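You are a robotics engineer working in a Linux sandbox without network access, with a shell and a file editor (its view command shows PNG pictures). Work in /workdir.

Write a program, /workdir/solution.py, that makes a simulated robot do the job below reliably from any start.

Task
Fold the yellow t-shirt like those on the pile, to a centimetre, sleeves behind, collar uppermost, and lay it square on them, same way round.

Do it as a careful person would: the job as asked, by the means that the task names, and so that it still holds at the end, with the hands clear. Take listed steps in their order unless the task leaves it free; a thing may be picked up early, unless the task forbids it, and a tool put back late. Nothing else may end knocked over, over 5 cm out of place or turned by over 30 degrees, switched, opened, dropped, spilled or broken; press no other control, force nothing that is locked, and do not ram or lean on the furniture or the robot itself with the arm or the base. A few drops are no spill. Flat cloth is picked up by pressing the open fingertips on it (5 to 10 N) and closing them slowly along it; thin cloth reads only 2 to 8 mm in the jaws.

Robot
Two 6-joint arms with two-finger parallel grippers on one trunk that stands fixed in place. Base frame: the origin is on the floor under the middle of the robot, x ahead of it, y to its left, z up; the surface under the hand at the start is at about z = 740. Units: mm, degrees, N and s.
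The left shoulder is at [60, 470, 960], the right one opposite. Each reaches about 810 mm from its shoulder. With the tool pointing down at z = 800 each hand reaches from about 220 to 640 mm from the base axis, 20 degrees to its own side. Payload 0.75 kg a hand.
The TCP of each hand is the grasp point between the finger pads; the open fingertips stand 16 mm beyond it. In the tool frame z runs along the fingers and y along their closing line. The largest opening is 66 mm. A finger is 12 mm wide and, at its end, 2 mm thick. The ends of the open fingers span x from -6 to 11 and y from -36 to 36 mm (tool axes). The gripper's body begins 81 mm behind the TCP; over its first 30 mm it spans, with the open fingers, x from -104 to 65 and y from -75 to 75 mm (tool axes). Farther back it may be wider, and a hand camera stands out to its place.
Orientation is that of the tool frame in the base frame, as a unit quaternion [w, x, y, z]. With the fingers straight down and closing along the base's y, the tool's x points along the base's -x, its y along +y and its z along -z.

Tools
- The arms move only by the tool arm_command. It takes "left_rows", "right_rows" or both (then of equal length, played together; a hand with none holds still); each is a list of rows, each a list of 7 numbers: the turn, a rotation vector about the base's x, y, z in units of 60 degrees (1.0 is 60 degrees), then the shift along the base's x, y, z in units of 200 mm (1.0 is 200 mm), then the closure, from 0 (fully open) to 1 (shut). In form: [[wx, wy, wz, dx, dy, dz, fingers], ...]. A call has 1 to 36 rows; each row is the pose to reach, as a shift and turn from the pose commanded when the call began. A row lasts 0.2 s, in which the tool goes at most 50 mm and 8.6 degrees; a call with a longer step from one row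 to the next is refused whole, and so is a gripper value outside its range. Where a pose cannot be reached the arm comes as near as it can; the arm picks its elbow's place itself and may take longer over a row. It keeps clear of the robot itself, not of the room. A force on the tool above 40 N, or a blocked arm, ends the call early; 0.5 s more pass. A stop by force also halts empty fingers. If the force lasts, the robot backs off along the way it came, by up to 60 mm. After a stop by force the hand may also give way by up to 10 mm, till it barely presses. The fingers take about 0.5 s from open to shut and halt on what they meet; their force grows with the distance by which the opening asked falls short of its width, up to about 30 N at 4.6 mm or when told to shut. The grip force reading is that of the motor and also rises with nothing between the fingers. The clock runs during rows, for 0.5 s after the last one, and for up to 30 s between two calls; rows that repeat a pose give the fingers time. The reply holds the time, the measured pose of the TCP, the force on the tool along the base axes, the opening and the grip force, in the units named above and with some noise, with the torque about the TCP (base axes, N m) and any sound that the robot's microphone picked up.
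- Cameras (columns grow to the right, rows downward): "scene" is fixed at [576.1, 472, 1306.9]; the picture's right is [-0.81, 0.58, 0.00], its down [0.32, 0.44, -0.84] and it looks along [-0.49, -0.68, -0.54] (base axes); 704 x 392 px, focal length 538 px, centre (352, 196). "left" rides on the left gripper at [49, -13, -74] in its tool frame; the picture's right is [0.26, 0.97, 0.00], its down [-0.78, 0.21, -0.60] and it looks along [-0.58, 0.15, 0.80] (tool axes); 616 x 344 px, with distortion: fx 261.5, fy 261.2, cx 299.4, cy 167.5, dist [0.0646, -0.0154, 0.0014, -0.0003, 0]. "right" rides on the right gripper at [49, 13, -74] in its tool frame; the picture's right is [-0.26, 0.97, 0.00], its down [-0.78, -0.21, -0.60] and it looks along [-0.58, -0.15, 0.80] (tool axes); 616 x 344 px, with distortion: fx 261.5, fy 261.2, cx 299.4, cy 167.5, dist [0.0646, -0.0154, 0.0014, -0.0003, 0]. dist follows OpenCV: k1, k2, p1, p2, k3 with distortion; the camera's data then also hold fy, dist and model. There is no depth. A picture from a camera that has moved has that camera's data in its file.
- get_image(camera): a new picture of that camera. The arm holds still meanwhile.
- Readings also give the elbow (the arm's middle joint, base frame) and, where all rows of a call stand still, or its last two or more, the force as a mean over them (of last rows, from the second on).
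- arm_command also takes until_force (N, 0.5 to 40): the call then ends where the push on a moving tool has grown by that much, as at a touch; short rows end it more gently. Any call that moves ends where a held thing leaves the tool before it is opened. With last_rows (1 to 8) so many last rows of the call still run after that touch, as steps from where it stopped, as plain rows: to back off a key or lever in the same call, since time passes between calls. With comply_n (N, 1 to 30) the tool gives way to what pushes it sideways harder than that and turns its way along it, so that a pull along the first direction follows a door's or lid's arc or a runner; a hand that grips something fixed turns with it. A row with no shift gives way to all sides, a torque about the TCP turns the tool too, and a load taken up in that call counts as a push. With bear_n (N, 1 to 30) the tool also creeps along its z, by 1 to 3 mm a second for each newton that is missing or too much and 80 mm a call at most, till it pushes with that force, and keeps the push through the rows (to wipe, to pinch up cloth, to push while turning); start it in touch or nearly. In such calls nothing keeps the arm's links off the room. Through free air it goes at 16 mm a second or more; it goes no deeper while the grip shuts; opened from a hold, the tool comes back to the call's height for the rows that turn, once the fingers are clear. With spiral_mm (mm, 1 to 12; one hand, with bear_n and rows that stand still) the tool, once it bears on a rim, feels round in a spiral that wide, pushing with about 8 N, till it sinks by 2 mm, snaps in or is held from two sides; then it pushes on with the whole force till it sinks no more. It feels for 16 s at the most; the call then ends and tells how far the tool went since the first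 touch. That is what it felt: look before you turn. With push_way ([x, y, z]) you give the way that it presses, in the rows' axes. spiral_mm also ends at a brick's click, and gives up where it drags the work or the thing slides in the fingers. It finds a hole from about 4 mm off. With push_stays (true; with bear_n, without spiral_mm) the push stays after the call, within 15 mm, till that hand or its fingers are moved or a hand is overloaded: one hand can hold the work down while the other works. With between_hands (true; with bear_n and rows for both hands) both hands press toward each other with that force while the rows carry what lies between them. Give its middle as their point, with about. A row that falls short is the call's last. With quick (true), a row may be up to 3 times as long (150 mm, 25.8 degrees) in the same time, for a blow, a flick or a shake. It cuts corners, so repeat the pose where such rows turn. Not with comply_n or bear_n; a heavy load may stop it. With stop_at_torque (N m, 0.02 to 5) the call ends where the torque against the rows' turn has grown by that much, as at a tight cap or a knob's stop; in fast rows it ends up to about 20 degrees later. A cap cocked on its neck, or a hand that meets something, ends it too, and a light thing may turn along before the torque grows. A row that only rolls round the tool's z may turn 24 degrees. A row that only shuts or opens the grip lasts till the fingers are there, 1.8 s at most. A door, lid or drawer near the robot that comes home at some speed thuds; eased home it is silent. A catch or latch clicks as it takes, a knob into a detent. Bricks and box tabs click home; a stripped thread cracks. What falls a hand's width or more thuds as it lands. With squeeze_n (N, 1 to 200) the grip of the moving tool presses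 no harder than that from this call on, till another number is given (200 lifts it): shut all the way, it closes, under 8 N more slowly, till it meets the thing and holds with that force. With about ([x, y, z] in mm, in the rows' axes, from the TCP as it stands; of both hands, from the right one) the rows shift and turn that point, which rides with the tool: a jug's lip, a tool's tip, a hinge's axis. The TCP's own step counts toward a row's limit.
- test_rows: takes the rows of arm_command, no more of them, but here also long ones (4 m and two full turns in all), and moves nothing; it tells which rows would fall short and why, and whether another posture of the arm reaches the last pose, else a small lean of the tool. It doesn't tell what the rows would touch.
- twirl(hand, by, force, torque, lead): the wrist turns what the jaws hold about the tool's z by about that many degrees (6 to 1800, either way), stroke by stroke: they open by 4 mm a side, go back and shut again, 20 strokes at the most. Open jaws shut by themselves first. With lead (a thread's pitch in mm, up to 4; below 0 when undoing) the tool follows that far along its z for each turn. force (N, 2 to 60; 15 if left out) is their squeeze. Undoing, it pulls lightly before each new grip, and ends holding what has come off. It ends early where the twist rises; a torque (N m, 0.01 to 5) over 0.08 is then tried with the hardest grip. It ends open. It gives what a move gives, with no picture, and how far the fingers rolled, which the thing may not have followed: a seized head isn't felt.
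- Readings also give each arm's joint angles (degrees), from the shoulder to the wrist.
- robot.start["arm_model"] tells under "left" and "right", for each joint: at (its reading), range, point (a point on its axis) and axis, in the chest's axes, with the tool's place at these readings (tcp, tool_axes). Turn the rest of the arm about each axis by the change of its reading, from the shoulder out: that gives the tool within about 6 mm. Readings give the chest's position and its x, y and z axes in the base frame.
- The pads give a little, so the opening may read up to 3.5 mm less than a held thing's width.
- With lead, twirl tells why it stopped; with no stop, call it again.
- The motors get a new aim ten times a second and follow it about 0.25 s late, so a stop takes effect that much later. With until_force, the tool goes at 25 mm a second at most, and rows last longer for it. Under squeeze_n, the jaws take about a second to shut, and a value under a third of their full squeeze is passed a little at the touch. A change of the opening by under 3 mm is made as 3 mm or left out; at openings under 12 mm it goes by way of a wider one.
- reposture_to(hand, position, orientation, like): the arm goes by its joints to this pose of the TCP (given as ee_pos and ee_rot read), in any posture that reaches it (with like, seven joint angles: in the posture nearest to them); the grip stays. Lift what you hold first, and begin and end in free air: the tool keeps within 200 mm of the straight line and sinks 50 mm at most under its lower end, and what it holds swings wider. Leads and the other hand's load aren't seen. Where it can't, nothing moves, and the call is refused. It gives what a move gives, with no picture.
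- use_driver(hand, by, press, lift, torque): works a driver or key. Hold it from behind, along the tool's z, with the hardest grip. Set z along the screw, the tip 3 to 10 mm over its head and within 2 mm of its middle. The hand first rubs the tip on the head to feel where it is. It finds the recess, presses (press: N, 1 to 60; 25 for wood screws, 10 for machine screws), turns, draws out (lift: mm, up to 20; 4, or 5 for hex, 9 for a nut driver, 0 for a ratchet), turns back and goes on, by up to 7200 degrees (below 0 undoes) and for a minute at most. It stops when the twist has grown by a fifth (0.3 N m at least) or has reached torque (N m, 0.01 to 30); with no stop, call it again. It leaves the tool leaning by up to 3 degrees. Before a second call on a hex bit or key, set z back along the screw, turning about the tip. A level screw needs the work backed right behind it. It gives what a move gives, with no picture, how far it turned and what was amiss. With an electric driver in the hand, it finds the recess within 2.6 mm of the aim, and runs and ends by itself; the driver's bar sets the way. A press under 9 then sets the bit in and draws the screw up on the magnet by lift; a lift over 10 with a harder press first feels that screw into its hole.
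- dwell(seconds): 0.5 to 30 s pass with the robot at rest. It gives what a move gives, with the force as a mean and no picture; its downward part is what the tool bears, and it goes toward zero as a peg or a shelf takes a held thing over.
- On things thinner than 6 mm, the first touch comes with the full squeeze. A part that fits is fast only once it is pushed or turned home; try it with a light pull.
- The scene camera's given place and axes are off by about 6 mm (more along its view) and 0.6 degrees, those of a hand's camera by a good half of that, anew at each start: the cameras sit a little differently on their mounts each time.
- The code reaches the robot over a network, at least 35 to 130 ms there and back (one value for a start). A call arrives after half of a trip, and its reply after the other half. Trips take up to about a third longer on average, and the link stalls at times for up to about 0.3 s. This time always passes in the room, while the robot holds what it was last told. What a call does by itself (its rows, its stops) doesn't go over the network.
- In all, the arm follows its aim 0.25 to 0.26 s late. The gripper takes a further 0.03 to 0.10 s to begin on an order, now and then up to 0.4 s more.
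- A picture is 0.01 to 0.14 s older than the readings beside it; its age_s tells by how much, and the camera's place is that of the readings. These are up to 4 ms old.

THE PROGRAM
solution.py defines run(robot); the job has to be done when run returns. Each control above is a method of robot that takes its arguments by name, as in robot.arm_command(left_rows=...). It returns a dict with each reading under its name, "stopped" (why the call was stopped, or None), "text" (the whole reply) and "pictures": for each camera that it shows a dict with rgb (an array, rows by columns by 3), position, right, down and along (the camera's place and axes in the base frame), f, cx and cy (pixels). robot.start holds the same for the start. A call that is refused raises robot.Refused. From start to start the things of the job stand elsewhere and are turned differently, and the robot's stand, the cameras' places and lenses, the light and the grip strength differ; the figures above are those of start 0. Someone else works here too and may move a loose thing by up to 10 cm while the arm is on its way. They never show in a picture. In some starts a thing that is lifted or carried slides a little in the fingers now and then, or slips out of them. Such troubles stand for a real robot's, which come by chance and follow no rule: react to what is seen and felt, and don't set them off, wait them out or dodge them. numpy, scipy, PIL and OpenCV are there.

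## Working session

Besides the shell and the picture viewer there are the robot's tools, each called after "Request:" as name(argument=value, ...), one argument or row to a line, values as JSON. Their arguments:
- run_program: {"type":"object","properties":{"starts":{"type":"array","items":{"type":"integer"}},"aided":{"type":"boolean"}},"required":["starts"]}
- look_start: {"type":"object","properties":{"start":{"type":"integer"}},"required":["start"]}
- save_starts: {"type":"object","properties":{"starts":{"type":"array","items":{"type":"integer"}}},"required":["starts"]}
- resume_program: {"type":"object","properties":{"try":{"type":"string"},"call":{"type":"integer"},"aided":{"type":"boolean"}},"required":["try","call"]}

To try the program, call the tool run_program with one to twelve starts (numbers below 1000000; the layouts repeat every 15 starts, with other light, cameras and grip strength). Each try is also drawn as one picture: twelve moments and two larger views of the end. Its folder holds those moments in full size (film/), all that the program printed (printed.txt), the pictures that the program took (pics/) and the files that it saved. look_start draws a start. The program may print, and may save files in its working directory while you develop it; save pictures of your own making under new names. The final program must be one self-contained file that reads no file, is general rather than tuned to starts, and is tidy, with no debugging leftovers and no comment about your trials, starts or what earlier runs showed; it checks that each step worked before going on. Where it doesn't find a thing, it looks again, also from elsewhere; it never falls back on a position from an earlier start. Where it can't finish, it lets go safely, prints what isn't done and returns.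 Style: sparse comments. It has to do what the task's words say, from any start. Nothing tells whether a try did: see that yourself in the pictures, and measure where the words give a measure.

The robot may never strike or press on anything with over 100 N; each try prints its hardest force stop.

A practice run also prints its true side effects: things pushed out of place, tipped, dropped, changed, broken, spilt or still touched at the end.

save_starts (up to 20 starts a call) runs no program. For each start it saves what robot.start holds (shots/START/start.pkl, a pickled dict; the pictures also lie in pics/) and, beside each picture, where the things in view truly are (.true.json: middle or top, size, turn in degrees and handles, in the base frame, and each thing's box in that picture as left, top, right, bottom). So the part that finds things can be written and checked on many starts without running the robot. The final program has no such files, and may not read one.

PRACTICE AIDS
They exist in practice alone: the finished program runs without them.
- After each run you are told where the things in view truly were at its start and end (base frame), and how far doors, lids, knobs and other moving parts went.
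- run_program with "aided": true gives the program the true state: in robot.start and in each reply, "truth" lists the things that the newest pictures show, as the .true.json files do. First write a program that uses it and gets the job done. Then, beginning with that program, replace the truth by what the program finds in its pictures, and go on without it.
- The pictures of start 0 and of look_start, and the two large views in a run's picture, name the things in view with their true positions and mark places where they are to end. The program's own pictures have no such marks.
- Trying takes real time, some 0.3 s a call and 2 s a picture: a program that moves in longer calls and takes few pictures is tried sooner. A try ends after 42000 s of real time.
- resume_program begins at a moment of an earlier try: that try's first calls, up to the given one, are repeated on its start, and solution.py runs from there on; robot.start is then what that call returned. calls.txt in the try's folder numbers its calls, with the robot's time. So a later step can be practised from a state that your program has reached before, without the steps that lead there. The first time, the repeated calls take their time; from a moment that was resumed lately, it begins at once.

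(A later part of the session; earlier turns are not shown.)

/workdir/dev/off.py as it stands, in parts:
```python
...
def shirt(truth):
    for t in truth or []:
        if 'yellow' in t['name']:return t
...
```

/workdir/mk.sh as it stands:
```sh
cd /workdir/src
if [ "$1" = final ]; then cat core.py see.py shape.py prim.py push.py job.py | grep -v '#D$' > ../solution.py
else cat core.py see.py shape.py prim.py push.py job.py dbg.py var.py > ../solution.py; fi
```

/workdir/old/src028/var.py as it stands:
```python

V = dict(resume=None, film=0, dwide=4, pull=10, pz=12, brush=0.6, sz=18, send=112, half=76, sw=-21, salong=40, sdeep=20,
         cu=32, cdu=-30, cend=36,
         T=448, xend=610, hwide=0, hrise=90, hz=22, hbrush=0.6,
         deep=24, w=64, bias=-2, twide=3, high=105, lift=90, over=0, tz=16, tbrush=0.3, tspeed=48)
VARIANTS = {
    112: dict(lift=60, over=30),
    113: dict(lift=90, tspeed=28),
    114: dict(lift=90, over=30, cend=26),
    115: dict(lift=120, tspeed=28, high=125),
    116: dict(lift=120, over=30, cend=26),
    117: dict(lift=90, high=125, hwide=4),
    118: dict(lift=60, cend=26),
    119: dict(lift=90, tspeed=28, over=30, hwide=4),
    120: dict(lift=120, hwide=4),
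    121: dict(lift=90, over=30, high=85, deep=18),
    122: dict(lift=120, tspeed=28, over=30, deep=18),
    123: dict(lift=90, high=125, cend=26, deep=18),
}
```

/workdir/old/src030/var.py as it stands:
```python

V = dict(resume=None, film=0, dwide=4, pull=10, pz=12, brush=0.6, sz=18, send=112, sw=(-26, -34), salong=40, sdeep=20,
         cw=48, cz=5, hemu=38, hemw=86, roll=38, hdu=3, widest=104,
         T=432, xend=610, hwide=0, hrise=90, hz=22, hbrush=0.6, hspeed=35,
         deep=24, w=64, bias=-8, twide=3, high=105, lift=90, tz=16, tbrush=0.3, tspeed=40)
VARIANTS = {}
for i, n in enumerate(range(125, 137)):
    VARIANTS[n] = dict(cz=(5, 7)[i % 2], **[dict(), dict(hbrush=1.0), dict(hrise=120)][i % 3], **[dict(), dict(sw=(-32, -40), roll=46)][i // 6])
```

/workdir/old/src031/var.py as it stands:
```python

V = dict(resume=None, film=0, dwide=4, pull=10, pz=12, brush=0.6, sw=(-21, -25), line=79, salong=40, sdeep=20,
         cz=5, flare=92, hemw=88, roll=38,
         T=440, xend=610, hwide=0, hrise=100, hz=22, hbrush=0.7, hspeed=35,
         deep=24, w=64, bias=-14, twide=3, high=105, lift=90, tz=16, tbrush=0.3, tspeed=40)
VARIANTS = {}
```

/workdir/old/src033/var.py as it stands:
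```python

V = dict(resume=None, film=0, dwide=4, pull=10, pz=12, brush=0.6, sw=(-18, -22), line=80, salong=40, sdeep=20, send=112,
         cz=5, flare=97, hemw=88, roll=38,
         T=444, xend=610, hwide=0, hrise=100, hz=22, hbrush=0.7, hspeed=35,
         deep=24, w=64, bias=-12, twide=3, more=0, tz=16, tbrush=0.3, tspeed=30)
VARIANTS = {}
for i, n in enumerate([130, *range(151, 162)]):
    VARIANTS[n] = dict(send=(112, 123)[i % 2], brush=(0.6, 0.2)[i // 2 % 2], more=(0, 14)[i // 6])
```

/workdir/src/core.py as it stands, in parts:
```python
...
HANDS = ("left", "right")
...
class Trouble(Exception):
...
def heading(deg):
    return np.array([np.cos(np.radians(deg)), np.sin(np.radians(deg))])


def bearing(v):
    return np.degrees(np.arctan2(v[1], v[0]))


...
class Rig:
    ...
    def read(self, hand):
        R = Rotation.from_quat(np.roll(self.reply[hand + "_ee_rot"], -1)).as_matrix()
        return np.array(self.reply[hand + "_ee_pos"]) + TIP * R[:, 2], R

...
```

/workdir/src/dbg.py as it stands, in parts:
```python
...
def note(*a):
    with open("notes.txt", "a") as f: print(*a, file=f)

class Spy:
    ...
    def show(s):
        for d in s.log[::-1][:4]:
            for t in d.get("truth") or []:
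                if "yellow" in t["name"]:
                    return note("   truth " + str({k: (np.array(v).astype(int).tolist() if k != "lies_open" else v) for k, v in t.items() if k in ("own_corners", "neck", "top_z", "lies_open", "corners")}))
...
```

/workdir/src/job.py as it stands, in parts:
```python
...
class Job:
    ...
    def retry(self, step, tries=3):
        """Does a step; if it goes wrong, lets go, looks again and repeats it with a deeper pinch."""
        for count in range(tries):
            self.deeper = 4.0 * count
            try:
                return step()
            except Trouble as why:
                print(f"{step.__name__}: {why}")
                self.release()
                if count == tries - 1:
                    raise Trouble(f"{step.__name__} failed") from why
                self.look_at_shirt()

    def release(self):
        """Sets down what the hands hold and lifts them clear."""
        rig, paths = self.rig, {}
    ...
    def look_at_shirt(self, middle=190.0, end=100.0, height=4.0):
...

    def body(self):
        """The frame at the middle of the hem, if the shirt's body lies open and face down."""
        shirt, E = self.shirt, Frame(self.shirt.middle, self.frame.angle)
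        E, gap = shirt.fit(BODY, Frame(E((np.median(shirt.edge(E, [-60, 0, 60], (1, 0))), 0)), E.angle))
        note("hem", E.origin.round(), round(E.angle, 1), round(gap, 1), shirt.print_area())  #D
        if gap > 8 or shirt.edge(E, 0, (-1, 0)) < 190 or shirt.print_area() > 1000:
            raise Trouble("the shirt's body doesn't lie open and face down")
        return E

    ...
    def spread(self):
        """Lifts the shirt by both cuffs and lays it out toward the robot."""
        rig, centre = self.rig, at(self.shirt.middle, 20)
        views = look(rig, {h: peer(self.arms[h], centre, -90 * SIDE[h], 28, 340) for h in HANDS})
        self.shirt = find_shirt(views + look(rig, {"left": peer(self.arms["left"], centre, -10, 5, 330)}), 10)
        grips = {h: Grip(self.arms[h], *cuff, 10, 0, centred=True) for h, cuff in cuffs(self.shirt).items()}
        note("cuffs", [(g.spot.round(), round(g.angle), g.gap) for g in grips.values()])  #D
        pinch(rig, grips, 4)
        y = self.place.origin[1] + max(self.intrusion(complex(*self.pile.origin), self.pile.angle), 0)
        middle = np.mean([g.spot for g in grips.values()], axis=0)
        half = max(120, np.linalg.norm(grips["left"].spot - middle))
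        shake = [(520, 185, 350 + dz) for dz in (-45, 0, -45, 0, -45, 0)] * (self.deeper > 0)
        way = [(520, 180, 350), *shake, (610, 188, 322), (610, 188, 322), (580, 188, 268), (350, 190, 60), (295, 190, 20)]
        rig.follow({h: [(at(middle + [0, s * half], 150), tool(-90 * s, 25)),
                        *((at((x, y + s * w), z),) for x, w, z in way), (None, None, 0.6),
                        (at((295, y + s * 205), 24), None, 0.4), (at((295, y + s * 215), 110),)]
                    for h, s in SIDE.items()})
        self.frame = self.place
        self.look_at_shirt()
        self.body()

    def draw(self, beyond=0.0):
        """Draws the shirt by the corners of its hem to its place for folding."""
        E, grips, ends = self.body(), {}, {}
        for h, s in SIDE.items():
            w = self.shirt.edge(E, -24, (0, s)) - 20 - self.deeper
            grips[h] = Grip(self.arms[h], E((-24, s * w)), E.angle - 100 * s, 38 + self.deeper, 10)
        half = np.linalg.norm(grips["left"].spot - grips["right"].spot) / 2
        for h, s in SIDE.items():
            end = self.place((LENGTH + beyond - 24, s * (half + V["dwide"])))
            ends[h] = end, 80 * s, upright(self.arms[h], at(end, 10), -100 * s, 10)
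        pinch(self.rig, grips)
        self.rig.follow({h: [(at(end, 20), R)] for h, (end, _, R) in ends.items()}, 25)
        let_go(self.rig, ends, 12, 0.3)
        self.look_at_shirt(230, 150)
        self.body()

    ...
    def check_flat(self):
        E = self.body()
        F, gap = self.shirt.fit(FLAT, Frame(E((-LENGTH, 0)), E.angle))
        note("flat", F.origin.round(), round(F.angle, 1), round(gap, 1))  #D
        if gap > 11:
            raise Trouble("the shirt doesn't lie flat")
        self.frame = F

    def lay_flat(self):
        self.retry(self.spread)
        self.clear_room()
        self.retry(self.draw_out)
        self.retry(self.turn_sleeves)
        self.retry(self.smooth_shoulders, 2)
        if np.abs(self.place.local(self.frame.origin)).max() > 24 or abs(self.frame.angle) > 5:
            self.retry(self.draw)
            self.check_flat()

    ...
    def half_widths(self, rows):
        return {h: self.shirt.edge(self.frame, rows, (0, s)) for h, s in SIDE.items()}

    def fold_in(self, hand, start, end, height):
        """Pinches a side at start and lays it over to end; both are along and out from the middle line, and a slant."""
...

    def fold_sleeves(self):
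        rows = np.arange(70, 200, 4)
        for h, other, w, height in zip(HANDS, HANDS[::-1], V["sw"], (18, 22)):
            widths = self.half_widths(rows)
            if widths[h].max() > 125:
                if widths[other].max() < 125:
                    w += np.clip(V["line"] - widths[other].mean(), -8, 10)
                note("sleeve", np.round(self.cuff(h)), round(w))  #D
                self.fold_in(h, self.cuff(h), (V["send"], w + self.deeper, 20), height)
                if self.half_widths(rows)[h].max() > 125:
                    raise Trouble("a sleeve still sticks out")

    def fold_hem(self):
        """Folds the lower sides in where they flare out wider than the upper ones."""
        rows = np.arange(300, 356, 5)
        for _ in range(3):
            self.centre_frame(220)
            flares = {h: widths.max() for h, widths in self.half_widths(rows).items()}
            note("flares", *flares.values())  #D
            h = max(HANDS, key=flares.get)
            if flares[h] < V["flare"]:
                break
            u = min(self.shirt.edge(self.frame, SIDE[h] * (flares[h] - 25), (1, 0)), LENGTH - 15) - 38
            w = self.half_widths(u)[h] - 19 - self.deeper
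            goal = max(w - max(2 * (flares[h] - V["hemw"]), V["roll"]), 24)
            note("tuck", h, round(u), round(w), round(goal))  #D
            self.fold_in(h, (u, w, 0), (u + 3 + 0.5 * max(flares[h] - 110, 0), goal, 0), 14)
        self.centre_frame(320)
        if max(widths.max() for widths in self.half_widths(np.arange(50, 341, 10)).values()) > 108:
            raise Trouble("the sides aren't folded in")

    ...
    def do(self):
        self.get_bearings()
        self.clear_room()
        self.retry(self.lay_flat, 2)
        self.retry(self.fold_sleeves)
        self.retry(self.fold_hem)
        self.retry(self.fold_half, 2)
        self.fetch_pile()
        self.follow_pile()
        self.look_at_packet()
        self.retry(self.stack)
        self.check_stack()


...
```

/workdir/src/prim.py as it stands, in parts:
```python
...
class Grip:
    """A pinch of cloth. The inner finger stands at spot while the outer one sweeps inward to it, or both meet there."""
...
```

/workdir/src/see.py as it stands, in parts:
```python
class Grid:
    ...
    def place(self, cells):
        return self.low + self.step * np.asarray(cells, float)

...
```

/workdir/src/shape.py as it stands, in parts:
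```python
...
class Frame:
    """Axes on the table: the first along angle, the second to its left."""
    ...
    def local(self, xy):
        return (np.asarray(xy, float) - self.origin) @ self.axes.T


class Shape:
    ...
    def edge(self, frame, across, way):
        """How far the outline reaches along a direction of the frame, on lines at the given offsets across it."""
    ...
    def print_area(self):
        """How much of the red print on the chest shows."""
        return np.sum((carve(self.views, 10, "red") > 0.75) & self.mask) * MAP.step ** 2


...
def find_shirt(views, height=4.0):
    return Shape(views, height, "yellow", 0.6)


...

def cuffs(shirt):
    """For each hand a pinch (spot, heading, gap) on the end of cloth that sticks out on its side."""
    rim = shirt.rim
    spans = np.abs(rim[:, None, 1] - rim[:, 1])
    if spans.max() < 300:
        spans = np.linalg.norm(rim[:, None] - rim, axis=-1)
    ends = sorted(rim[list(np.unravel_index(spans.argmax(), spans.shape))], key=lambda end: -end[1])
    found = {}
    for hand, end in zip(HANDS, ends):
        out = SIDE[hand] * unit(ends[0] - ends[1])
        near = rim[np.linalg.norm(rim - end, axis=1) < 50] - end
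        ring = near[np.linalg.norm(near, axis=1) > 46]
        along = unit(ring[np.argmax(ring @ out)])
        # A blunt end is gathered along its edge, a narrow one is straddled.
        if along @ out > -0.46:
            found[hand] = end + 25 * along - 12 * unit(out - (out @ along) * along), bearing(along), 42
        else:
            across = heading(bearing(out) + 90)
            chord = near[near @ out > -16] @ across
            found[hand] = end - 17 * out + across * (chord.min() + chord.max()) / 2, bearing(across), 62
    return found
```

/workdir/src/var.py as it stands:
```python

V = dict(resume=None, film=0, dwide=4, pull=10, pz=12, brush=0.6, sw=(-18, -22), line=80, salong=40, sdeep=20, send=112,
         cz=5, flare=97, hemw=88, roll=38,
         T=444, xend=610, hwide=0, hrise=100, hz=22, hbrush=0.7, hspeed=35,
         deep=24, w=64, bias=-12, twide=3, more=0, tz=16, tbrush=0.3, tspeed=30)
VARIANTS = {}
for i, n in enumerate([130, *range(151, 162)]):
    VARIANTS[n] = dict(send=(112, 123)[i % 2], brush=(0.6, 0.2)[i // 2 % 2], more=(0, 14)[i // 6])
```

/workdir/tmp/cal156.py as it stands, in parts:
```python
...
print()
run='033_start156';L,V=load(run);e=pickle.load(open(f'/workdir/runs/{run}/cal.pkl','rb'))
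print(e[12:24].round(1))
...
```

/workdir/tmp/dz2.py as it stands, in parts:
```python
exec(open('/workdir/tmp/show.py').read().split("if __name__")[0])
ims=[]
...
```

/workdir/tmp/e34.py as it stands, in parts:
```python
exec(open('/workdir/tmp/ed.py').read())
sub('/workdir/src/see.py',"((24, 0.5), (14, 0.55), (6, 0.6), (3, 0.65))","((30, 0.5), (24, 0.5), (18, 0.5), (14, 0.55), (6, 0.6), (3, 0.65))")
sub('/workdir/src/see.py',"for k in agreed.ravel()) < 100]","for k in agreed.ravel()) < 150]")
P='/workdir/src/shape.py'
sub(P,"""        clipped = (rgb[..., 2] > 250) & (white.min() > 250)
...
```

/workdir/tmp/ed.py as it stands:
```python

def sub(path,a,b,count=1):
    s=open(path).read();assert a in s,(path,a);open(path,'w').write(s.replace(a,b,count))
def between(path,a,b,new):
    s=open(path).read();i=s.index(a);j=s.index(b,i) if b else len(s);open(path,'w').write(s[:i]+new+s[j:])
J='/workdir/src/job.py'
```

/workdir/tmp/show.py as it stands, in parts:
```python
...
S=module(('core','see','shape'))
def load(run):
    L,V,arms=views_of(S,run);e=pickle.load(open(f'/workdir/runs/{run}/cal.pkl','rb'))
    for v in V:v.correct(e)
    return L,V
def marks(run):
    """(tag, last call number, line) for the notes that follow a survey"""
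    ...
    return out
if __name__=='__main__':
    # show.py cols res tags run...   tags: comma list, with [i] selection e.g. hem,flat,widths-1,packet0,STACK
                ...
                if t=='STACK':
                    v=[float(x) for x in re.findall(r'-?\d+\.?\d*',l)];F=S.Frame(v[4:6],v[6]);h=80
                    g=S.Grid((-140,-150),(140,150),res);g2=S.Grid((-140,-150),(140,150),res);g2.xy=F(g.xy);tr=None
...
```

View /workdir/tmp/a.png

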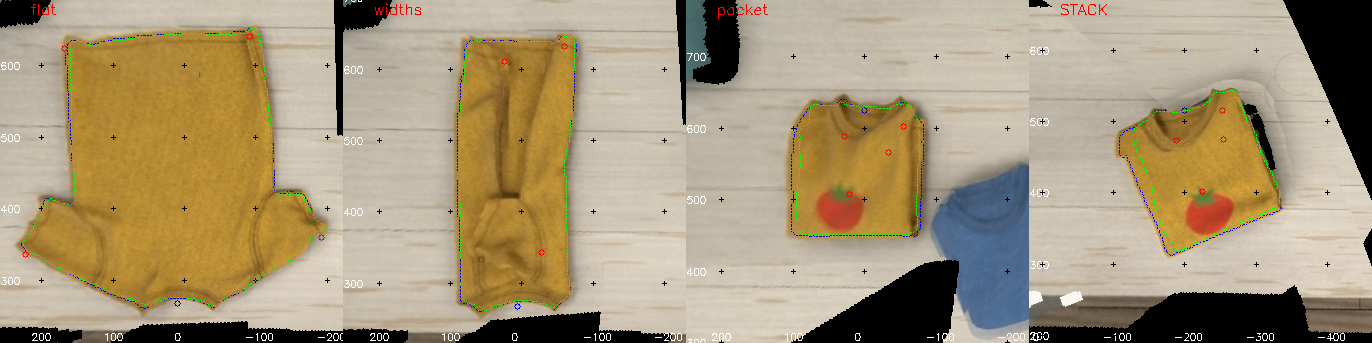

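```bash
cd /workdir; for d in runs/03[13]_*; do echo -n "${d#*start}:$(grep '^flat' $d/notes.txt | awk '{print $NF}' | tr '\n' ',') "; done; echo; grep -h '^hem' runs/03[013]_*/notes.txt | awk '{print $NF}' | sort -n | uniq -c | tr '\n' ';'
cat > tmp/e34b.py <<'E'
exec(open('/workdir/tmp/ed.py').read())
between(J,"    def fold_sleeves(self):","    def fold_hem(self):",'''    def fold_sleeves(self):
        """Folds the sleeves onto the back; the second one makes up for where the first one's crease came to lie."""
        rows = np.arange(70, 200, 4)
        for h, other, lag, height in zip(HANDS, HANDS[::-1], V["lag"], (18, 22)):
            widths, crease = self.half_widths(rows), V["line"]
            if widths[h].max() > 125:
                if widths[other].max() < 125:
                    crease += np.clip(V["line"] - widths[other].mean(), -5, 5)
                u, w, slant = self.cuff(h)
                end = np.clip(u - lag, 100, 128), 2 * crease - 177.5 - 1.3 * np.clip(w - 180, -12, 10), 20
                note("sleeve", np.round([u, w, slant]), round(end[1]))  #D
                self.fold_in(h, (u, w, slant), end, height)
                if self.half_widths(rows)[h].max() > 125:
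                    raise Trouble("a sleeve still sticks out")

''')
sub(J,"def body(self):","def body(self, tolerance=11.0):")
sub(J,"if gap > 8 or shirt.edge(E, 0, (-1, 0)) < 190 or shirt.print_area() > 1000:","if gap > tolerance or shirt.edge(E, 0, (-1, 0)) < 190 or shirt.print_area() > 300:")
sub(J,"""        self.look_at_shirt()
        self.body()

    def draw(""","""        self.look_at_shirt()
        self.body(7)

    def draw(""")
sub(J,"""        half = np.linalg.norm(grips["left"].spot - grips["right"].spot) / 2
""","""        half = max(np.linalg.norm(grips["left"].spot - grips["right"].spot) / 2, 119 - self.deeper)
""")
sub(J,"""        if np.abs(self.place.local(self.frame.origin)).max() > 24 or abs(self.frame.angle) > 5:
""","""        off = np.abs(self.place.local(self.frame.origin)).max()
        if off > 24 or abs(self.frame.angle) > 5 or sum(self.half_widths(340).values()) < V["narrow"]:
""")
sub(J,"""        self.frame = F

""","""        self.frame = F
        note("hemwidth", sum(self.half_widths(340).values()))  #D

""")
sub(J,"""        grips = {h: Grip(self.arms[h], *cuff, 10, 0, centred=True) for h, cuff in cuffs(self.shirt).items()}
""","""        grips = {h: Grip(self.arms[h], *cuff, 10, 0, centred=True)
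                 for h, cuff in cuffs(self.shirt, askew=self.deeper > 4).items()}
""")
sub(J,"self.retry(self.lay_flat, 2)","self.retry(self.lay_flat)")
P='/workdir/src/shape.py'
sub(P,"def cuffs(shirt):","def cuffs(shirt, askew=False):")
sub(P,"""    found = {}
    for hand, end""","""    if askew:
        # A shirt laid out by a cuff and a corner of its hem has the other cuff farthest off the line between them.
        corner = rim[np.abs((rim - ends[0]) @ heading(bearing(ends[0] - ends[1]) + 90)).argmax()]
        ends[np.linalg.norm(ends - corner, axis=1).argmin()] = corner
    found = {}
    for hand, end""")
open('/workdir/src/var.py','w').write('''
V = dict(resume=None, film=0, dwide=4, pull=10, pz=12, brush=0.5, lag=(11, 8), line=79.5, salong=40, sdeep=20,
         cz=5, flare=95, hemw=88, roll=38, narrow=264,
         T=450, xend=610, hwide=0, hrise=100, hz=22, hbrush=0.7, hspeed=35,
         deep=24, w=64, bias=-12, twide=3, more=6, tz=16, tbrush=0.3, tspeed=30)
VARIANTS = {}
''')
E
python tmp/e34b.py; cat > tmp/hw.py <<'E'
exec(open('/workdir/tmp/show.py').read().split("if __name__")[0])
for run in sys.argv[1:]:
    L,V=load(run);M=marks(run);o=[]
    for t,n,l in M:
        if t!='flat':continue
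        W=[v for v in V if n-3<=v.n<=n+2 and v.camera!='scene'];a=S.find_shirt(W,4);v=[float(x) for x in re.findall(r'-?\d+\.?\d*',l)];F=S.Frame(v[:2],v[2])
        o.append((int(a.edge(F,340,(0,1))+a.edge(F,340,(0,-1))),int(a.edge(F,220,(0,1))+a.edge(F,220,(0,-1)))))
    print(run[9:],o,end=' ')
L,V=load('033_start156')
for t,n,l in marks('033_start156'):
    if t=='cuffs':
        W=[v for v in V if n-2<=v.n<=n+2 and v.camera!='scene'];print([(p.round().tolist(),round(a),g) for p,a,g in S.cuffs(S.find_shirt(W,10),True).values()])
E
python tmp/hw.py $(cd runs; ls -d 033_*); sh mk.sh; python tmp/dry.py 1 | tail -3
```

```text
130:9.0,8.0, 136:2.5, 137:4.6, 138:2.9,2.9, 139:2.3, 140:4.5, 141:2.0, 142:2.4, 143:5.6, 145:3.0, 147:2.9,3.6, 150:7.7,7.5, 130:5.2, 151:1.8,1.8, 152:3.7,4.1, 153:3.2,3.3, 154:3.1, 155:1.5, 156: 157:2.2, 158:2.5, 159:2.5, 160:4.0, 161:5.3, 
    341 0.0;      1 380.0;      2 388.0;      1 460.0;      1 636.0;      1 672.0;      1 1364.0;      1 1464.0;      1 1480.0;      1 1496.0;130 [(272, 280)] 151 [(281, 281), (289, 282)] 152 [(283, 281), (282, 279)] 153 [(283, 279), (281, 278)] 154 [(270, 280)] 155 [(282, 287)] 156 [] 157 [(280, 276)] 158 [(283, 275)] 159 [(282, 276)] 160 [(266, 278)] 161 [(275, 275)] [([426.0, 253.0], -17, 42), ([372.0, 102.0], -16, 62)]
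[([412.0, -27.0], 126, 42), ([273.0, -203.0], -45, 62)]
[([541.0, 108.0], 162, 42), ([310.0, -198.0], -40, 62)]
[([535.0, 140.0], 168, 42), ([302.0, -161.0], -39, 62)]
[([528.0, 144.0], 145, 62), ([306.0, -159.0], -35, 62)]
[([526.0, 110.0], 153, 42), ([312.0, -156.0], -40, 62)]
 clear:r(559,-228,9) clear:r(566,-325,2) fetch:r(554,-284,29) fetch:r(499,-194,22) fetch:r(504,-205,26) fetch:r(498,-193,27)The shirt on the pile measures 186 by 167 mm; it is 1 mm off the pile's middle and turned by 0 degrees.
Not done: it isn't within a centimetre of the others' size
 retur:r(551,-171,13) t=291
```

```bash
cd /workdir; sed -i 's/narrow=264/narrow=268/' src/var.py; sh mk.sh; cp -r src old/src034
```

```text
(no output)
```

Request:
run_program(
  starts=[162,163,164,165,166,167,168,169,170,171,172,173],
  aided=true,
)

```text
start 162: the program ran to its end; ended at 300 s after 155 calls; force stops 0; side effects: none; picture: runs/034_start162/film.png
truly, at the start (base frame, mm): small yellow t-shirt middle [314.0, -13.0, 763.0], its own corners (two of the hem, then the upper outer ends) [[234.0, -56.0, 742.0], [318.0, -94.0, 755.0], [392.0, -82.0, 751.0], [252.0, 75.0, 741.0]], the middle of its top edge [426.0, -15.0, 754.0], 24% lying open; folded small t-shirt middle [366.0, -243.0, 791.0], turned -87.0 degrees; folded small t-shirt middle [367.0, -236.0, 770.0], turned -86.0 degrees; folded small t-shirt middle [362.0, -244.0, 750.0], turned -89.0 degrees
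truly, at the end (base frame, mm): small yellow t-shirt middle [351.0, -239.0, 813.0], its own corners (two of the hem, then the upper outer ends) [[428.0, -204.0, 811.0], [407.0, -253.0, 808.0], [374.0, -243.0, 806.0], [404.0, -260.0, 821.0]], the middle of its top edge [453.0, -218.0, 802.0], 30% lying open; folded small t-shirt middle [357.0, -232.0, 791.0], turned -80.0 degrees; folded small t-shirt middle [359.0, -226.0, 770.0], turned -79.0 degrees; folded small t-shirt middle [355.0, -229.0, 750.0], turned -82.0 degrees
The shirt on the pile measures 199 by 171 mm; it is 6 mm off the pile's middle and turned by 1 degrees.

start 163: the program ran to its end; ended at 351 s after 174 calls; force stops 0; side effects: none; picture: runs/034_start163/film.png
truly, at the start (base frame, mm): small yellow t-shirt middle [367.0, -86.0, 763.0], its own corners (two of the hem, then the upper outer ends) [[276.0, -89.0, 742.0], [334.0, -160.0, 755.0], [406.0, -183.0, 751.0], [352.0, 20.0, 741.0]], the middle of its top edge [467.0, -139.0, 754.0], 24% lying open; folded small t-shirt middle [457.0, -324.0, 791.0], turned -121.0 degrees; folded small t-shirt middle [455.0, -320.0, 770.0], turned -120.0 degrees; folded small t-shirt middle [446.0, -320.0, 750.0], turned -123.0 degrees
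truly, at the end (base frame, mm): small yellow t-shirt middle [457.0, -335.0, 814.0], its own corners (two of the hem, then the upper outer ends) [[532.0, -310.0, 806.0], [482.0, -424.0, 807.0], [500.0, -339.0, 806.0], [483.0, -360.0, 811.0]], the middle of its top edge [559.0, -368.0, 798.0], 32% lying open; folded small t-shirt middle [457.0, -340.0, 791.0], turned -111.0 degrees; folded small t-shirt middle [455.0, -339.0, 770.0], turned -109.0 degrees; folded small t-shirt middle [452.0, -335.0, 750.0], turned -111.0 degrees
The shirt on the pile measures 196 by 178 mm; it is 7 mm off the pile's middle and turned by 1 degrees.

start 164: the program ran to its end; ended at 404 s after 212 calls; force stops 0; side effects: none; picture: runs/034_start164/film.png
truly, at the start (base frame, mm): small yellow t-shirt middle [343.0, -44.0, 763.0], its own corners (two of the hem, then the upper outer ends) [[254.0, -27.0, 742.0], [295.0, -109.0, 755.0], [359.0, -147.0, 751.0], [352.0, 63.0, 741.0]], the middle of its top edge [428.0, -118.0, 754.0], 24% lying open; folded small t-shirt middle [353.0, -411.0, 791.0], turned -90.0 degrees; folded small t-shirt middle [354.0, -406.0, 770.0], turned -89.0 degrees; folded small t-shirt middle [349.0, -412.0, 750.0], turned -92.0 degrees
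truly, at the end (base frame, mm): small yellow t-shirt middle [337.0, -393.0, 813.0], its own corners (two of the hem, then the upper outer ends) [[392.0, -365.0, 815.0], [397.0, -452.0, 809.0], [329.0, -437.0, 806.0], [395.0, -418.0, 813.0]], the middle of its top edge [444.0, -388.0, 803.0], 32% lying open; folded small t-shirt middle [347.0, -398.0, 791.0], turned -92.0 degrees; folded small t-shirt middle [349.0, -394.0, 770.0], turned -91.0 degrees; folded small t-shirt middle [345.0, -394.0, 750.0], turned -92.0 degrees
fold_hem: the right hand caught no cloth
The shirt on the pile measures 198 by 197 mm; it is 6 mm off the pile's middle and turned by 0 degrees.
Not done: it isn't within a centimetre of the others' size

start 165: the program ran to its end; ended at 300 s after 155 calls; force stops 0; side effects: none; picture: runs/034_start165/film.png
truly, at the start (base frame, mm): small yellow t-shirt middle [336.0, 7.0, 763.0], its own corners (two of the hem, then the upper outer ends) [[245.0, 19.0, 742.0], [291.0, -60.0, 755.0], [357.0, -94.0, 751.0], [338.0, 114.0, 741.0]], the middle of its top edge [425.0, -61.0, 754.0], 24% lying open; folded small t-shirt middle [333.0, -369.0, 791.0], turned -93.0 degrees; folded small t-shirt middle [334.0, -365.0, 770.0], turned -92.0 degrees; folded small t-shirt middle [328.0, -370.0, 750.0], turned -94.0 degrees
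truly, at the end (base frame, mm): small yellow t-shirt middle [324.0, -370.0, 814.0], its own corners (two of the hem, then the upper outer ends) [[383.0, -350.0, 810.0], [399.0, -435.0, 807.0], [351.0, -362.0, 806.0], [319.0, -364.0, 809.0]], the middle of its top edge [427.0, -353.0, 803.0], 31% lying open; folded small t-shirt middle [335.0, -371.0, 791.0], turned -85.0 degrees; folded small t-shirt middle [335.0, -364.0, 770.0], turned -84.0 degrees; folded small t-shirt middle [333.0, -364.0, 750.0], turned -86.0 degrees
The shirt on the pile measures 192 by 194 mm; it is 4 mm off the pile's middle and turned by 2 degrees.
Not done: it isn't within a centimetre of the others' size

start 166: the program ran to its end; ended at 375 s after 193 calls; force stops 0; side effects: none; picture: runs/034_start166/film.png
truly, at the start (base frame, mm): small yellow t-shirt middle [391.0, 152.0, 763.0], its own corners (two of the hem, then the upper outer ends) [[305.0, 124.0, 742.0], [381.0, 72.0, 755.0], [456.0, 70.0, 751.0], [347.0, 250.0, 741.0]], the middle of its top edge [501.0, 129.0, 754.0], 24% lying open; folded small t-shirt middle [544.0, -160.0, 791.0], turned -78.0 degrees; folded small t-shirt middle [544.0, -151.0, 770.0], turned -77.0 degrees; folded small t-shirt middle [540.0, -159.0, 750.0], turned -80.0 degrees
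truly, at the end (base frame, mm): small yellow t-shirt middle [551.0, -185.0, 815.0], its own corners (two of the hem, then the upper outer ends) [[618.0, -129.0, 817.0], [610.0, -191.0, 811.0], [559.0, -217.0, 816.0], [555.0, -167.0, 805.0]], the middle of its top edge [652.0, -164.0, 799.0], 30% lying open; folded small t-shirt middle [550.0, -177.0, 791.0], turned -79.0 degrees; folded small t-shirt middle [551.0, -175.0, 770.0], turned -79.0 degrees; folded small t-shirt middle [545.0, -178.0, 750.0], turned -81.0 degrees
The shirt on the pile measures 193 by 173 mm; it is 10 mm off the pile's middle and turned by 1 degrees.

start 167: the program ran to its end; ended at 359 s after 179 calls; force stops 0; side effects: none; picture: runs/034_start167/film.png
truly, at the start (base frame, mm): small yellow t-shirt middle [317.0, 79.0, 763.0], its own corners (two of the hem, then the upper outer ends) [[234.0, 42.0, 742.0], [315.0, -1.0, 755.0], [390.0, 5.0, 751.0], [262.0, 172.0, 741.0]], the middle of its top edge [429.0, 68.0, 754.0], 24% lying open; folded small t-shirt middle [425.0, -164.0, 791.0], turned -88.0 degrees; folded small t-shirt middle [426.0, -157.0, 770.0], turned -87.0 degrees; folded small t-shirt middle [421.0, -165.0, 750.0], turned -90.0 degrees
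truly, at the end (base frame, mm): small yellow t-shirt middle [417.0, -163.0, 813.0], its own corners (two of the hem, then the upper outer ends) [[477.0, -77.0, 807.0], [491.0, -226.0, 810.0], [427.0, -239.0, 813.0], [472.0, -167.0, 806.0]], the middle of its top edge [522.0, -145.0, 803.0], 33% lying open; folded small t-shirt middle [425.0, -160.0, 770.0], turned -80.0 degrees; folded small t-shirt middle [420.0, -163.0, 750.0], turned -82.0 degrees
The shirt on the pile measures 199 by 196 mm; it is 2 mm off the pile's middle and turned by 1 degrees.
Not done: it isn't within a centimetre of the others' size

start 168: the program ran to its end; ended at 365 s after 187 calls; force stops 0; side effects: none; picture: runs/034_start168/film.png
truly, at the start (base frame, mm): small yellow t-shirt middle [419.0, 7.0, 763.0], its own corners (two of the hem, then the upper outer ends) [[330.0, 26.0, 742.0], [369.0, -57.0, 755.0], [433.0, -96.0, 751.0], [430.0, 114.0, 741.0]], the middle of its top edge [503.0, -68.0, 754.0], 24% lying open; folded small t-shirt middle [420.0, -316.0, 791.0], turned -106.0 degrees; folded small t-shirt middle [419.0, -312.0, 770.0], turned -105.0 degrees; folded small t-shirt middle [412.0, -317.0, 750.0], turned -107.0 degrees
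truly, at the end (base frame, mm): small yellow t-shirt middle [413.0, -326.0, 812.0], its own corners (two of the hem, then the upper outer ends) [[471.0, -320.0, 810.0], [444.0, -375.0, 811.0], [410.0, -374.0, 810.0], [483.0, -332.0, 810.0]], the middle of its top edge [525.0, -342.0, 793.0], 33% lying open; folded small t-shirt middle [418.0, -327.0, 791.0], turned -103.0 degrees; folded small t-shirt middle [421.0, -322.0, 770.0], turned -102.0 degrees; folded small t-shirt middle [416.0, -320.0, 750.0], turned -103.0 degrees
The shirt on the pile measures 200 by 191 mm; it is 5 mm off the pile's middle and turned by 1 degrees.
Not done: it isn't within a centimetre of the others' size

start 169: the program ran to its end; ended at 358 s after 183 calls; force stops 0; side effects: none; picture: runs/034_start169/film.png
truly, at the start (base frame, mm): small yellow t-shirt middle [433.0, -40.0, 763.0], its own corners (two of the hem, then the upper outer ends) [[350.0, -76.0, 742.0], [430.0, -120.0, 755.0], [505.0, -115.0, 751.0], [379.0, 53.0, 741.0]], the middle of its top edge [545.0, -51.0, 754.0], 24% lying open; folded small t-shirt middle [380.0, -417.0, 791.0], turned -84.0 degrees; folded small t-shirt middle [381.0, -408.0, 770.0], turned -83.0 degrees; folded small t-shirt middle [376.0, -415.0, 750.0], turned -86.0 degrees
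truly, at the end (base frame, mm): small yellow t-shirt middle [371.0, -420.0, 813.0], its own corners (two of the hem, then the upper outer ends) [[433.0, -373.0, 808.0], [442.0, -484.0, 808.0], [377.0, -485.0, 815.0], [428.0, -422.0, 810.0]], the middle of its top edge [476.0, -402.0, 802.0], 33% lying open; folded small t-shirt middle [377.0, -421.0, 791.0], turned -84.0 degrees; folded small t-shirt middle [377.0, -413.0, 770.0], turned -83.0 degrees; folded small t-shirt middle [373.0, -414.0, 750.0], turned -85.0 degrees
The shirt on the pile measures 196 by 194 mm; it is 4 mm off the pile's middle and turned by 0 degrees.
Not done: it isn't within a centimetre of the others' size

start 170: the program ran to its end; ended at 337 s after 171 calls; force stops 0; side effects: none; picture: runs/034_start170/film.png
truly, at the start (base frame, mm): small yellow t-shirt middle [381.0, -5.0, 763.0], its own corners (two of the hem, then the upper outer ends) [[290.0, -11.0, 742.0], [351.0, -79.0, 755.0], [423.0, -100.0, 751.0], [361.0, 101.0, 741.0]], the middle of its top edge [482.0, -53.0, 754.0], 24% lying open; folded small t-shirt middle [326.0, -330.0, 791.0], turned -77.0 degrees; folded small t-shirt middle [325.0, -321.0, 770.0], turned -76.0 degrees; folded small t-shirt middle [321.0, -329.0, 750.0], turned -79.0 degrees
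truly, at the end (base frame, mm): small yellow t-shirt middle [325.0, -335.0, 813.0], its own corners (two of the hem, then the upper outer ends) [[388.0, -268.0, 810.0], [386.0, -405.0, 807.0], [341.0, -376.0, 806.0], [311.0, -273.0, 811.0]], the middle of its top edge [434.0, -316.0, 803.0], 34% lying open; folded small t-shirt middle [337.0, -335.0, 791.0], turned -79.0 degrees; folded small t-shirt middle [337.0, -327.0, 770.0], turned -78.0 degrees; folded small t-shirt middle [333.0, -328.0, 750.0], turned -79.0 degrees
fold_hem: the right hand caught no cloth
The shirt on the pile measures 203 by 206 mm; it is 6 mm off the pile's middle and turned by 2 degrees.
Not done: it isn't within a centimetre of the others' size

start 171: the program ran to its end; ended at 374 s after 192 calls; force stops 0; side effects: none; picture: runs/034_start171/film.png
truly, at the start (base frame, mm): small yellow t-shirt middle [433.0, 173.0, 763.0], its own corners (two of the hem, then the upper outer ends) [[346.0, 148.0, 742.0], [419.0, 94.0, 755.0], [494.0, 89.0, 751.0], [392.0, 272.0, 741.0]], the middle of its top edge [542.0, 146.0, 754.0], 24% lying open; folded small t-shirt middle [506.0, -248.0, 791.0], turned -62.0 degrees; folded small t-shirt middle [503.0, -245.0, 770.0], turned -61.0 degrees; folded small t-shirt middle [501.0, -251.0, 750.0], turned -64.0 degrees
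truly, at the end (base frame, mm): small yellow t-shirt middle [496.0, -250.0, 813.0], its own corners (two of the hem, then the upper outer ends) [[558.0, -199.0, 808.0], [567.0, -275.0, 809.0], [517.0, -297.0, 810.0], [486.0, -240.0, 806.0]], the middle of its top edge [600.0, -215.0, 802.0], 32% lying open; folded small t-shirt middle [506.0, -247.0, 791.0], turned -73.0 degrees; folded small t-shirt middle [503.0, -245.0, 770.0], turned -73.0 degrees; folded small t-shirt middle [501.0, -246.0, 750.0], turned -73.0 degrees
fold_hem: the right hand caught no cloth
The shirt on the pile measures 199 by 182 mm; it is 1 mm off the pile's middle and turned by 1 degrees.

start 172: the program ran to its end; ended at 316 s after 163 calls; force stops 0; side effects: none; picture: runs/034_start172/film.png
truly, at the start (base frame, mm): small yellow t-shirt middle [352.0, -69.0, 763.0], its own corners (two of the hem, then the upper outer ends) [[262.0, -82.0, 742.0], [328.0, -146.0, 755.0], [401.0, -161.0, 751.0], [324.0, 35.0, 741.0]], the middle of its top edge [457.0, -110.0, 754.0], 24% lying open; folded small t-shirt middle [444.0, -279.0, 791.0], turned -63.0 degrees; folded small t-shirt middle [441.0, -275.0, 770.0], turned -62.0 degrees; folded small t-shirt middle [439.0, -281.0, 750.0], turned -64.0 degrees
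truly, at the end (base frame, mm): small yellow t-shirt middle [442.0, -291.0, 813.0], its own corners (two of the hem, then the upper outer ends) [[495.0, -226.0, 807.0], [519.0, -308.0, 806.0], [457.0, -318.0, 806.0], [502.0, -297.0, 822.0]], the middle of its top edge [526.0, -234.0, 803.0], 30% lying open; folded small t-shirt middle [450.0, -280.0, 791.0], turned -61.0 degrees; folded small t-shirt middle [451.0, -281.0, 770.0], turned -62.0 degrees; folded small t-shirt middle [450.0, -283.0, 750.0], turned -60.0 degrees
The shirt on the pile measures 194 by 179 mm; it is 7 mm off the pile's middle and turned by 0 degrees.

start 173: the program ran to its end; ended at 382 s after 193 calls; force stops 0; side effects: none; picture: runs/034_start173/film.png
truly, at the start (base frame, mm): small yellow t-shirt middle [403.0, -7.0, 763.0], its own corners (two of the hem, then the upper outer ends) [[312.0, -12.0, 742.0], [371.0, -82.0, 755.0], [443.0, -103.0, 751.0], [384.0, 98.0, 741.0]], the middle of its top edge [503.0, -58.0, 754.0], 24% lying open; folded small t-shirt middle [436.0, -234.0, 791.0], turned -99.0 degrees; folded small t-shirt middle [437.0, -229.0, 770.0], turned -97.0 degrees; folded small t-shirt middle [430.0, -235.0, 750.0], turned -100.0 degrees
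truly, at the end (base frame, mm): small yellow t-shirt middle [424.0, -244.0, 814.0], its own corners (two of the hem, then the upper outer ends) [[491.0, -233.0, 810.0], [481.0, -296.0, 810.0], [415.0, -280.0, 807.0], [468.0, -276.0, 822.0]], the middle of its top edge [528.0, -261.0, 803.0], 31% lying open; folded small t-shirt middle [435.0, -242.0, 791.0], turned -94.0 degrees; folded small t-shirt middle [436.0, -241.0, 770.0], turned -93.0 degrees; folded small t-shirt middle [432.0, -241.0, 750.0], turned -96.0 degrees
The shirt on the pile measures 196 by 180 mm; it is 2 mm off the pile's middle and turned by 3 degrees.
```

```bash
cd /workdir; cat > tmp/w.sh <<'E'
cd /workdir; for d in runs/$1_*; do echo ${d#*start} $(head -1 $d/notes.txt | tr -d "'{}:,") $(grep -E '^(sleeve|widths|packet|STACK)' $d/notes.txt | sed -E 's/\.[0-9]*//g; s/  +/ /g; s/\[ /[/g; s/ \]/]/g; s/^widths \[([^]]*)\] \[([^]]*)\]/(\1|\2)/; s/sleeve/s/; s/^packet .* L ([0-9]+) W ([0-9]+).*/P\1x\2/; s/^STACK \[[^]]*\] ([0-9]+) ([0-9]+).*/S\1x\2/' | uniq | tr '\n' ' '); done | sed -E 's/\(([0-9 ]+)\|[0-9 ]+\) s/(\1) s/; s/ P[0-9x]+ S/ S/'
E
sh tmp/w.sh 034; python tmp/show.py 6 1.3 widths-1,packet0,STACK $(cd runs; ls -d 034_*)
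```

```text
162 s [123 181 12] -20 (84 81 79 80 83 82) s [121 181 18] -22 (80 79 79 78 79 80|78 80 79 77 106 121) (81 80 78 81 83 86|78 80 79 74 68 61) P192x171 P194x171 S199x171
163 s [123 181 17] -20 (75 76 74 74 75 76) s [119 177 17] -5 (74 76 74 74 73 74|80 82 84 85 87 86) P195x173 P190x176 S196x178
164 s [122 183 17] -22 (70 77 77 76 89 118) s [126 182 20] -16 (64 73 75 76 89 120|87 86 85 85 98 116) (72 79 80 79 74 65|79 80 79 82 97 116) (72 80 82 85 85 83|81 83 79 78 72 60) P196x178 P196x177 S198x197
165 s [126 180 21] -18 (83 76 75 77 86 121) s [120 176 19] -6 (82 76 75 77 86 120|89 87 84 85 88 91) (83 79 80 81 79 73|88 85 81 82 84 86) P191x175 P191x173 S192x194
166 s [123 181 21] -20 (84 81 76 76 78 79) s [120 177 18] -14 (80 79 74 74 76 75|85 83 80 81 121 121) (82 81 77 79 83 85|83 82 78 72 71 60) P186x168 P190x159 S193x173
167 s [127 183 15] -22 (80 78 79 79 83 83) s [128 171 21] -5 (80 78 79 79 83 83|85 83 84 86 90 92) P196x186 P195x185 S199x196
168 s [122 182 15] -21 (84 77 78 79 79 101) s [121 185 23] -21 (81 75 76 79 79 101|86 86 83 82 108 133) (81 77 82 87 95 124|89 87 79 74 64 51) (84 78 80 84 84 82|88 87 83 79 73 64) P196x176 P197x176 S200x191
169 s [124 179 12] -17 (78 76 75 77 78 78) s [125 179 27] -12 (74 76 75 77 76 78|89 85 84 86 89 89) P194x183 P196x182 S196x194
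170 s [129 177 19] -15 (82 81 82 87 87 88) s [117 185 23] -30 (78 79 82 87 87 88|81 80 79 76 84 87) P200x182 P199x183 S203x206
171 s [122 180 19] -18 (84 83 81 81 83 84) s [125 177 13] -21 (80 83 80 81 83 84|81 82 77 79 88 131) (81 83 82 85 91 95|85 85 77 73 69 63) P194x178 P193x178 S199x182
172 s [120 180 20] -18 (81 78 76 76 80 80) s [121 186 27] -22 (77 75 76 76 78 78|84 82 78 77 85 91) (77 78 78 80 84 86|82 82 77 73 61 49) P190x169 P191x168 S194x179
173 s [117 182 17] -21 (77 78 77 77 102 128) s [130 182 23] -17 (69 74 75 77 102 128|84 83 80 86 99 112) (80 81 81 82 77 73|75 76 72 85 101 114) (80 82 81 81 79 75|76 78 78 73 59 53) P194x174 P196x174 S196x180
```

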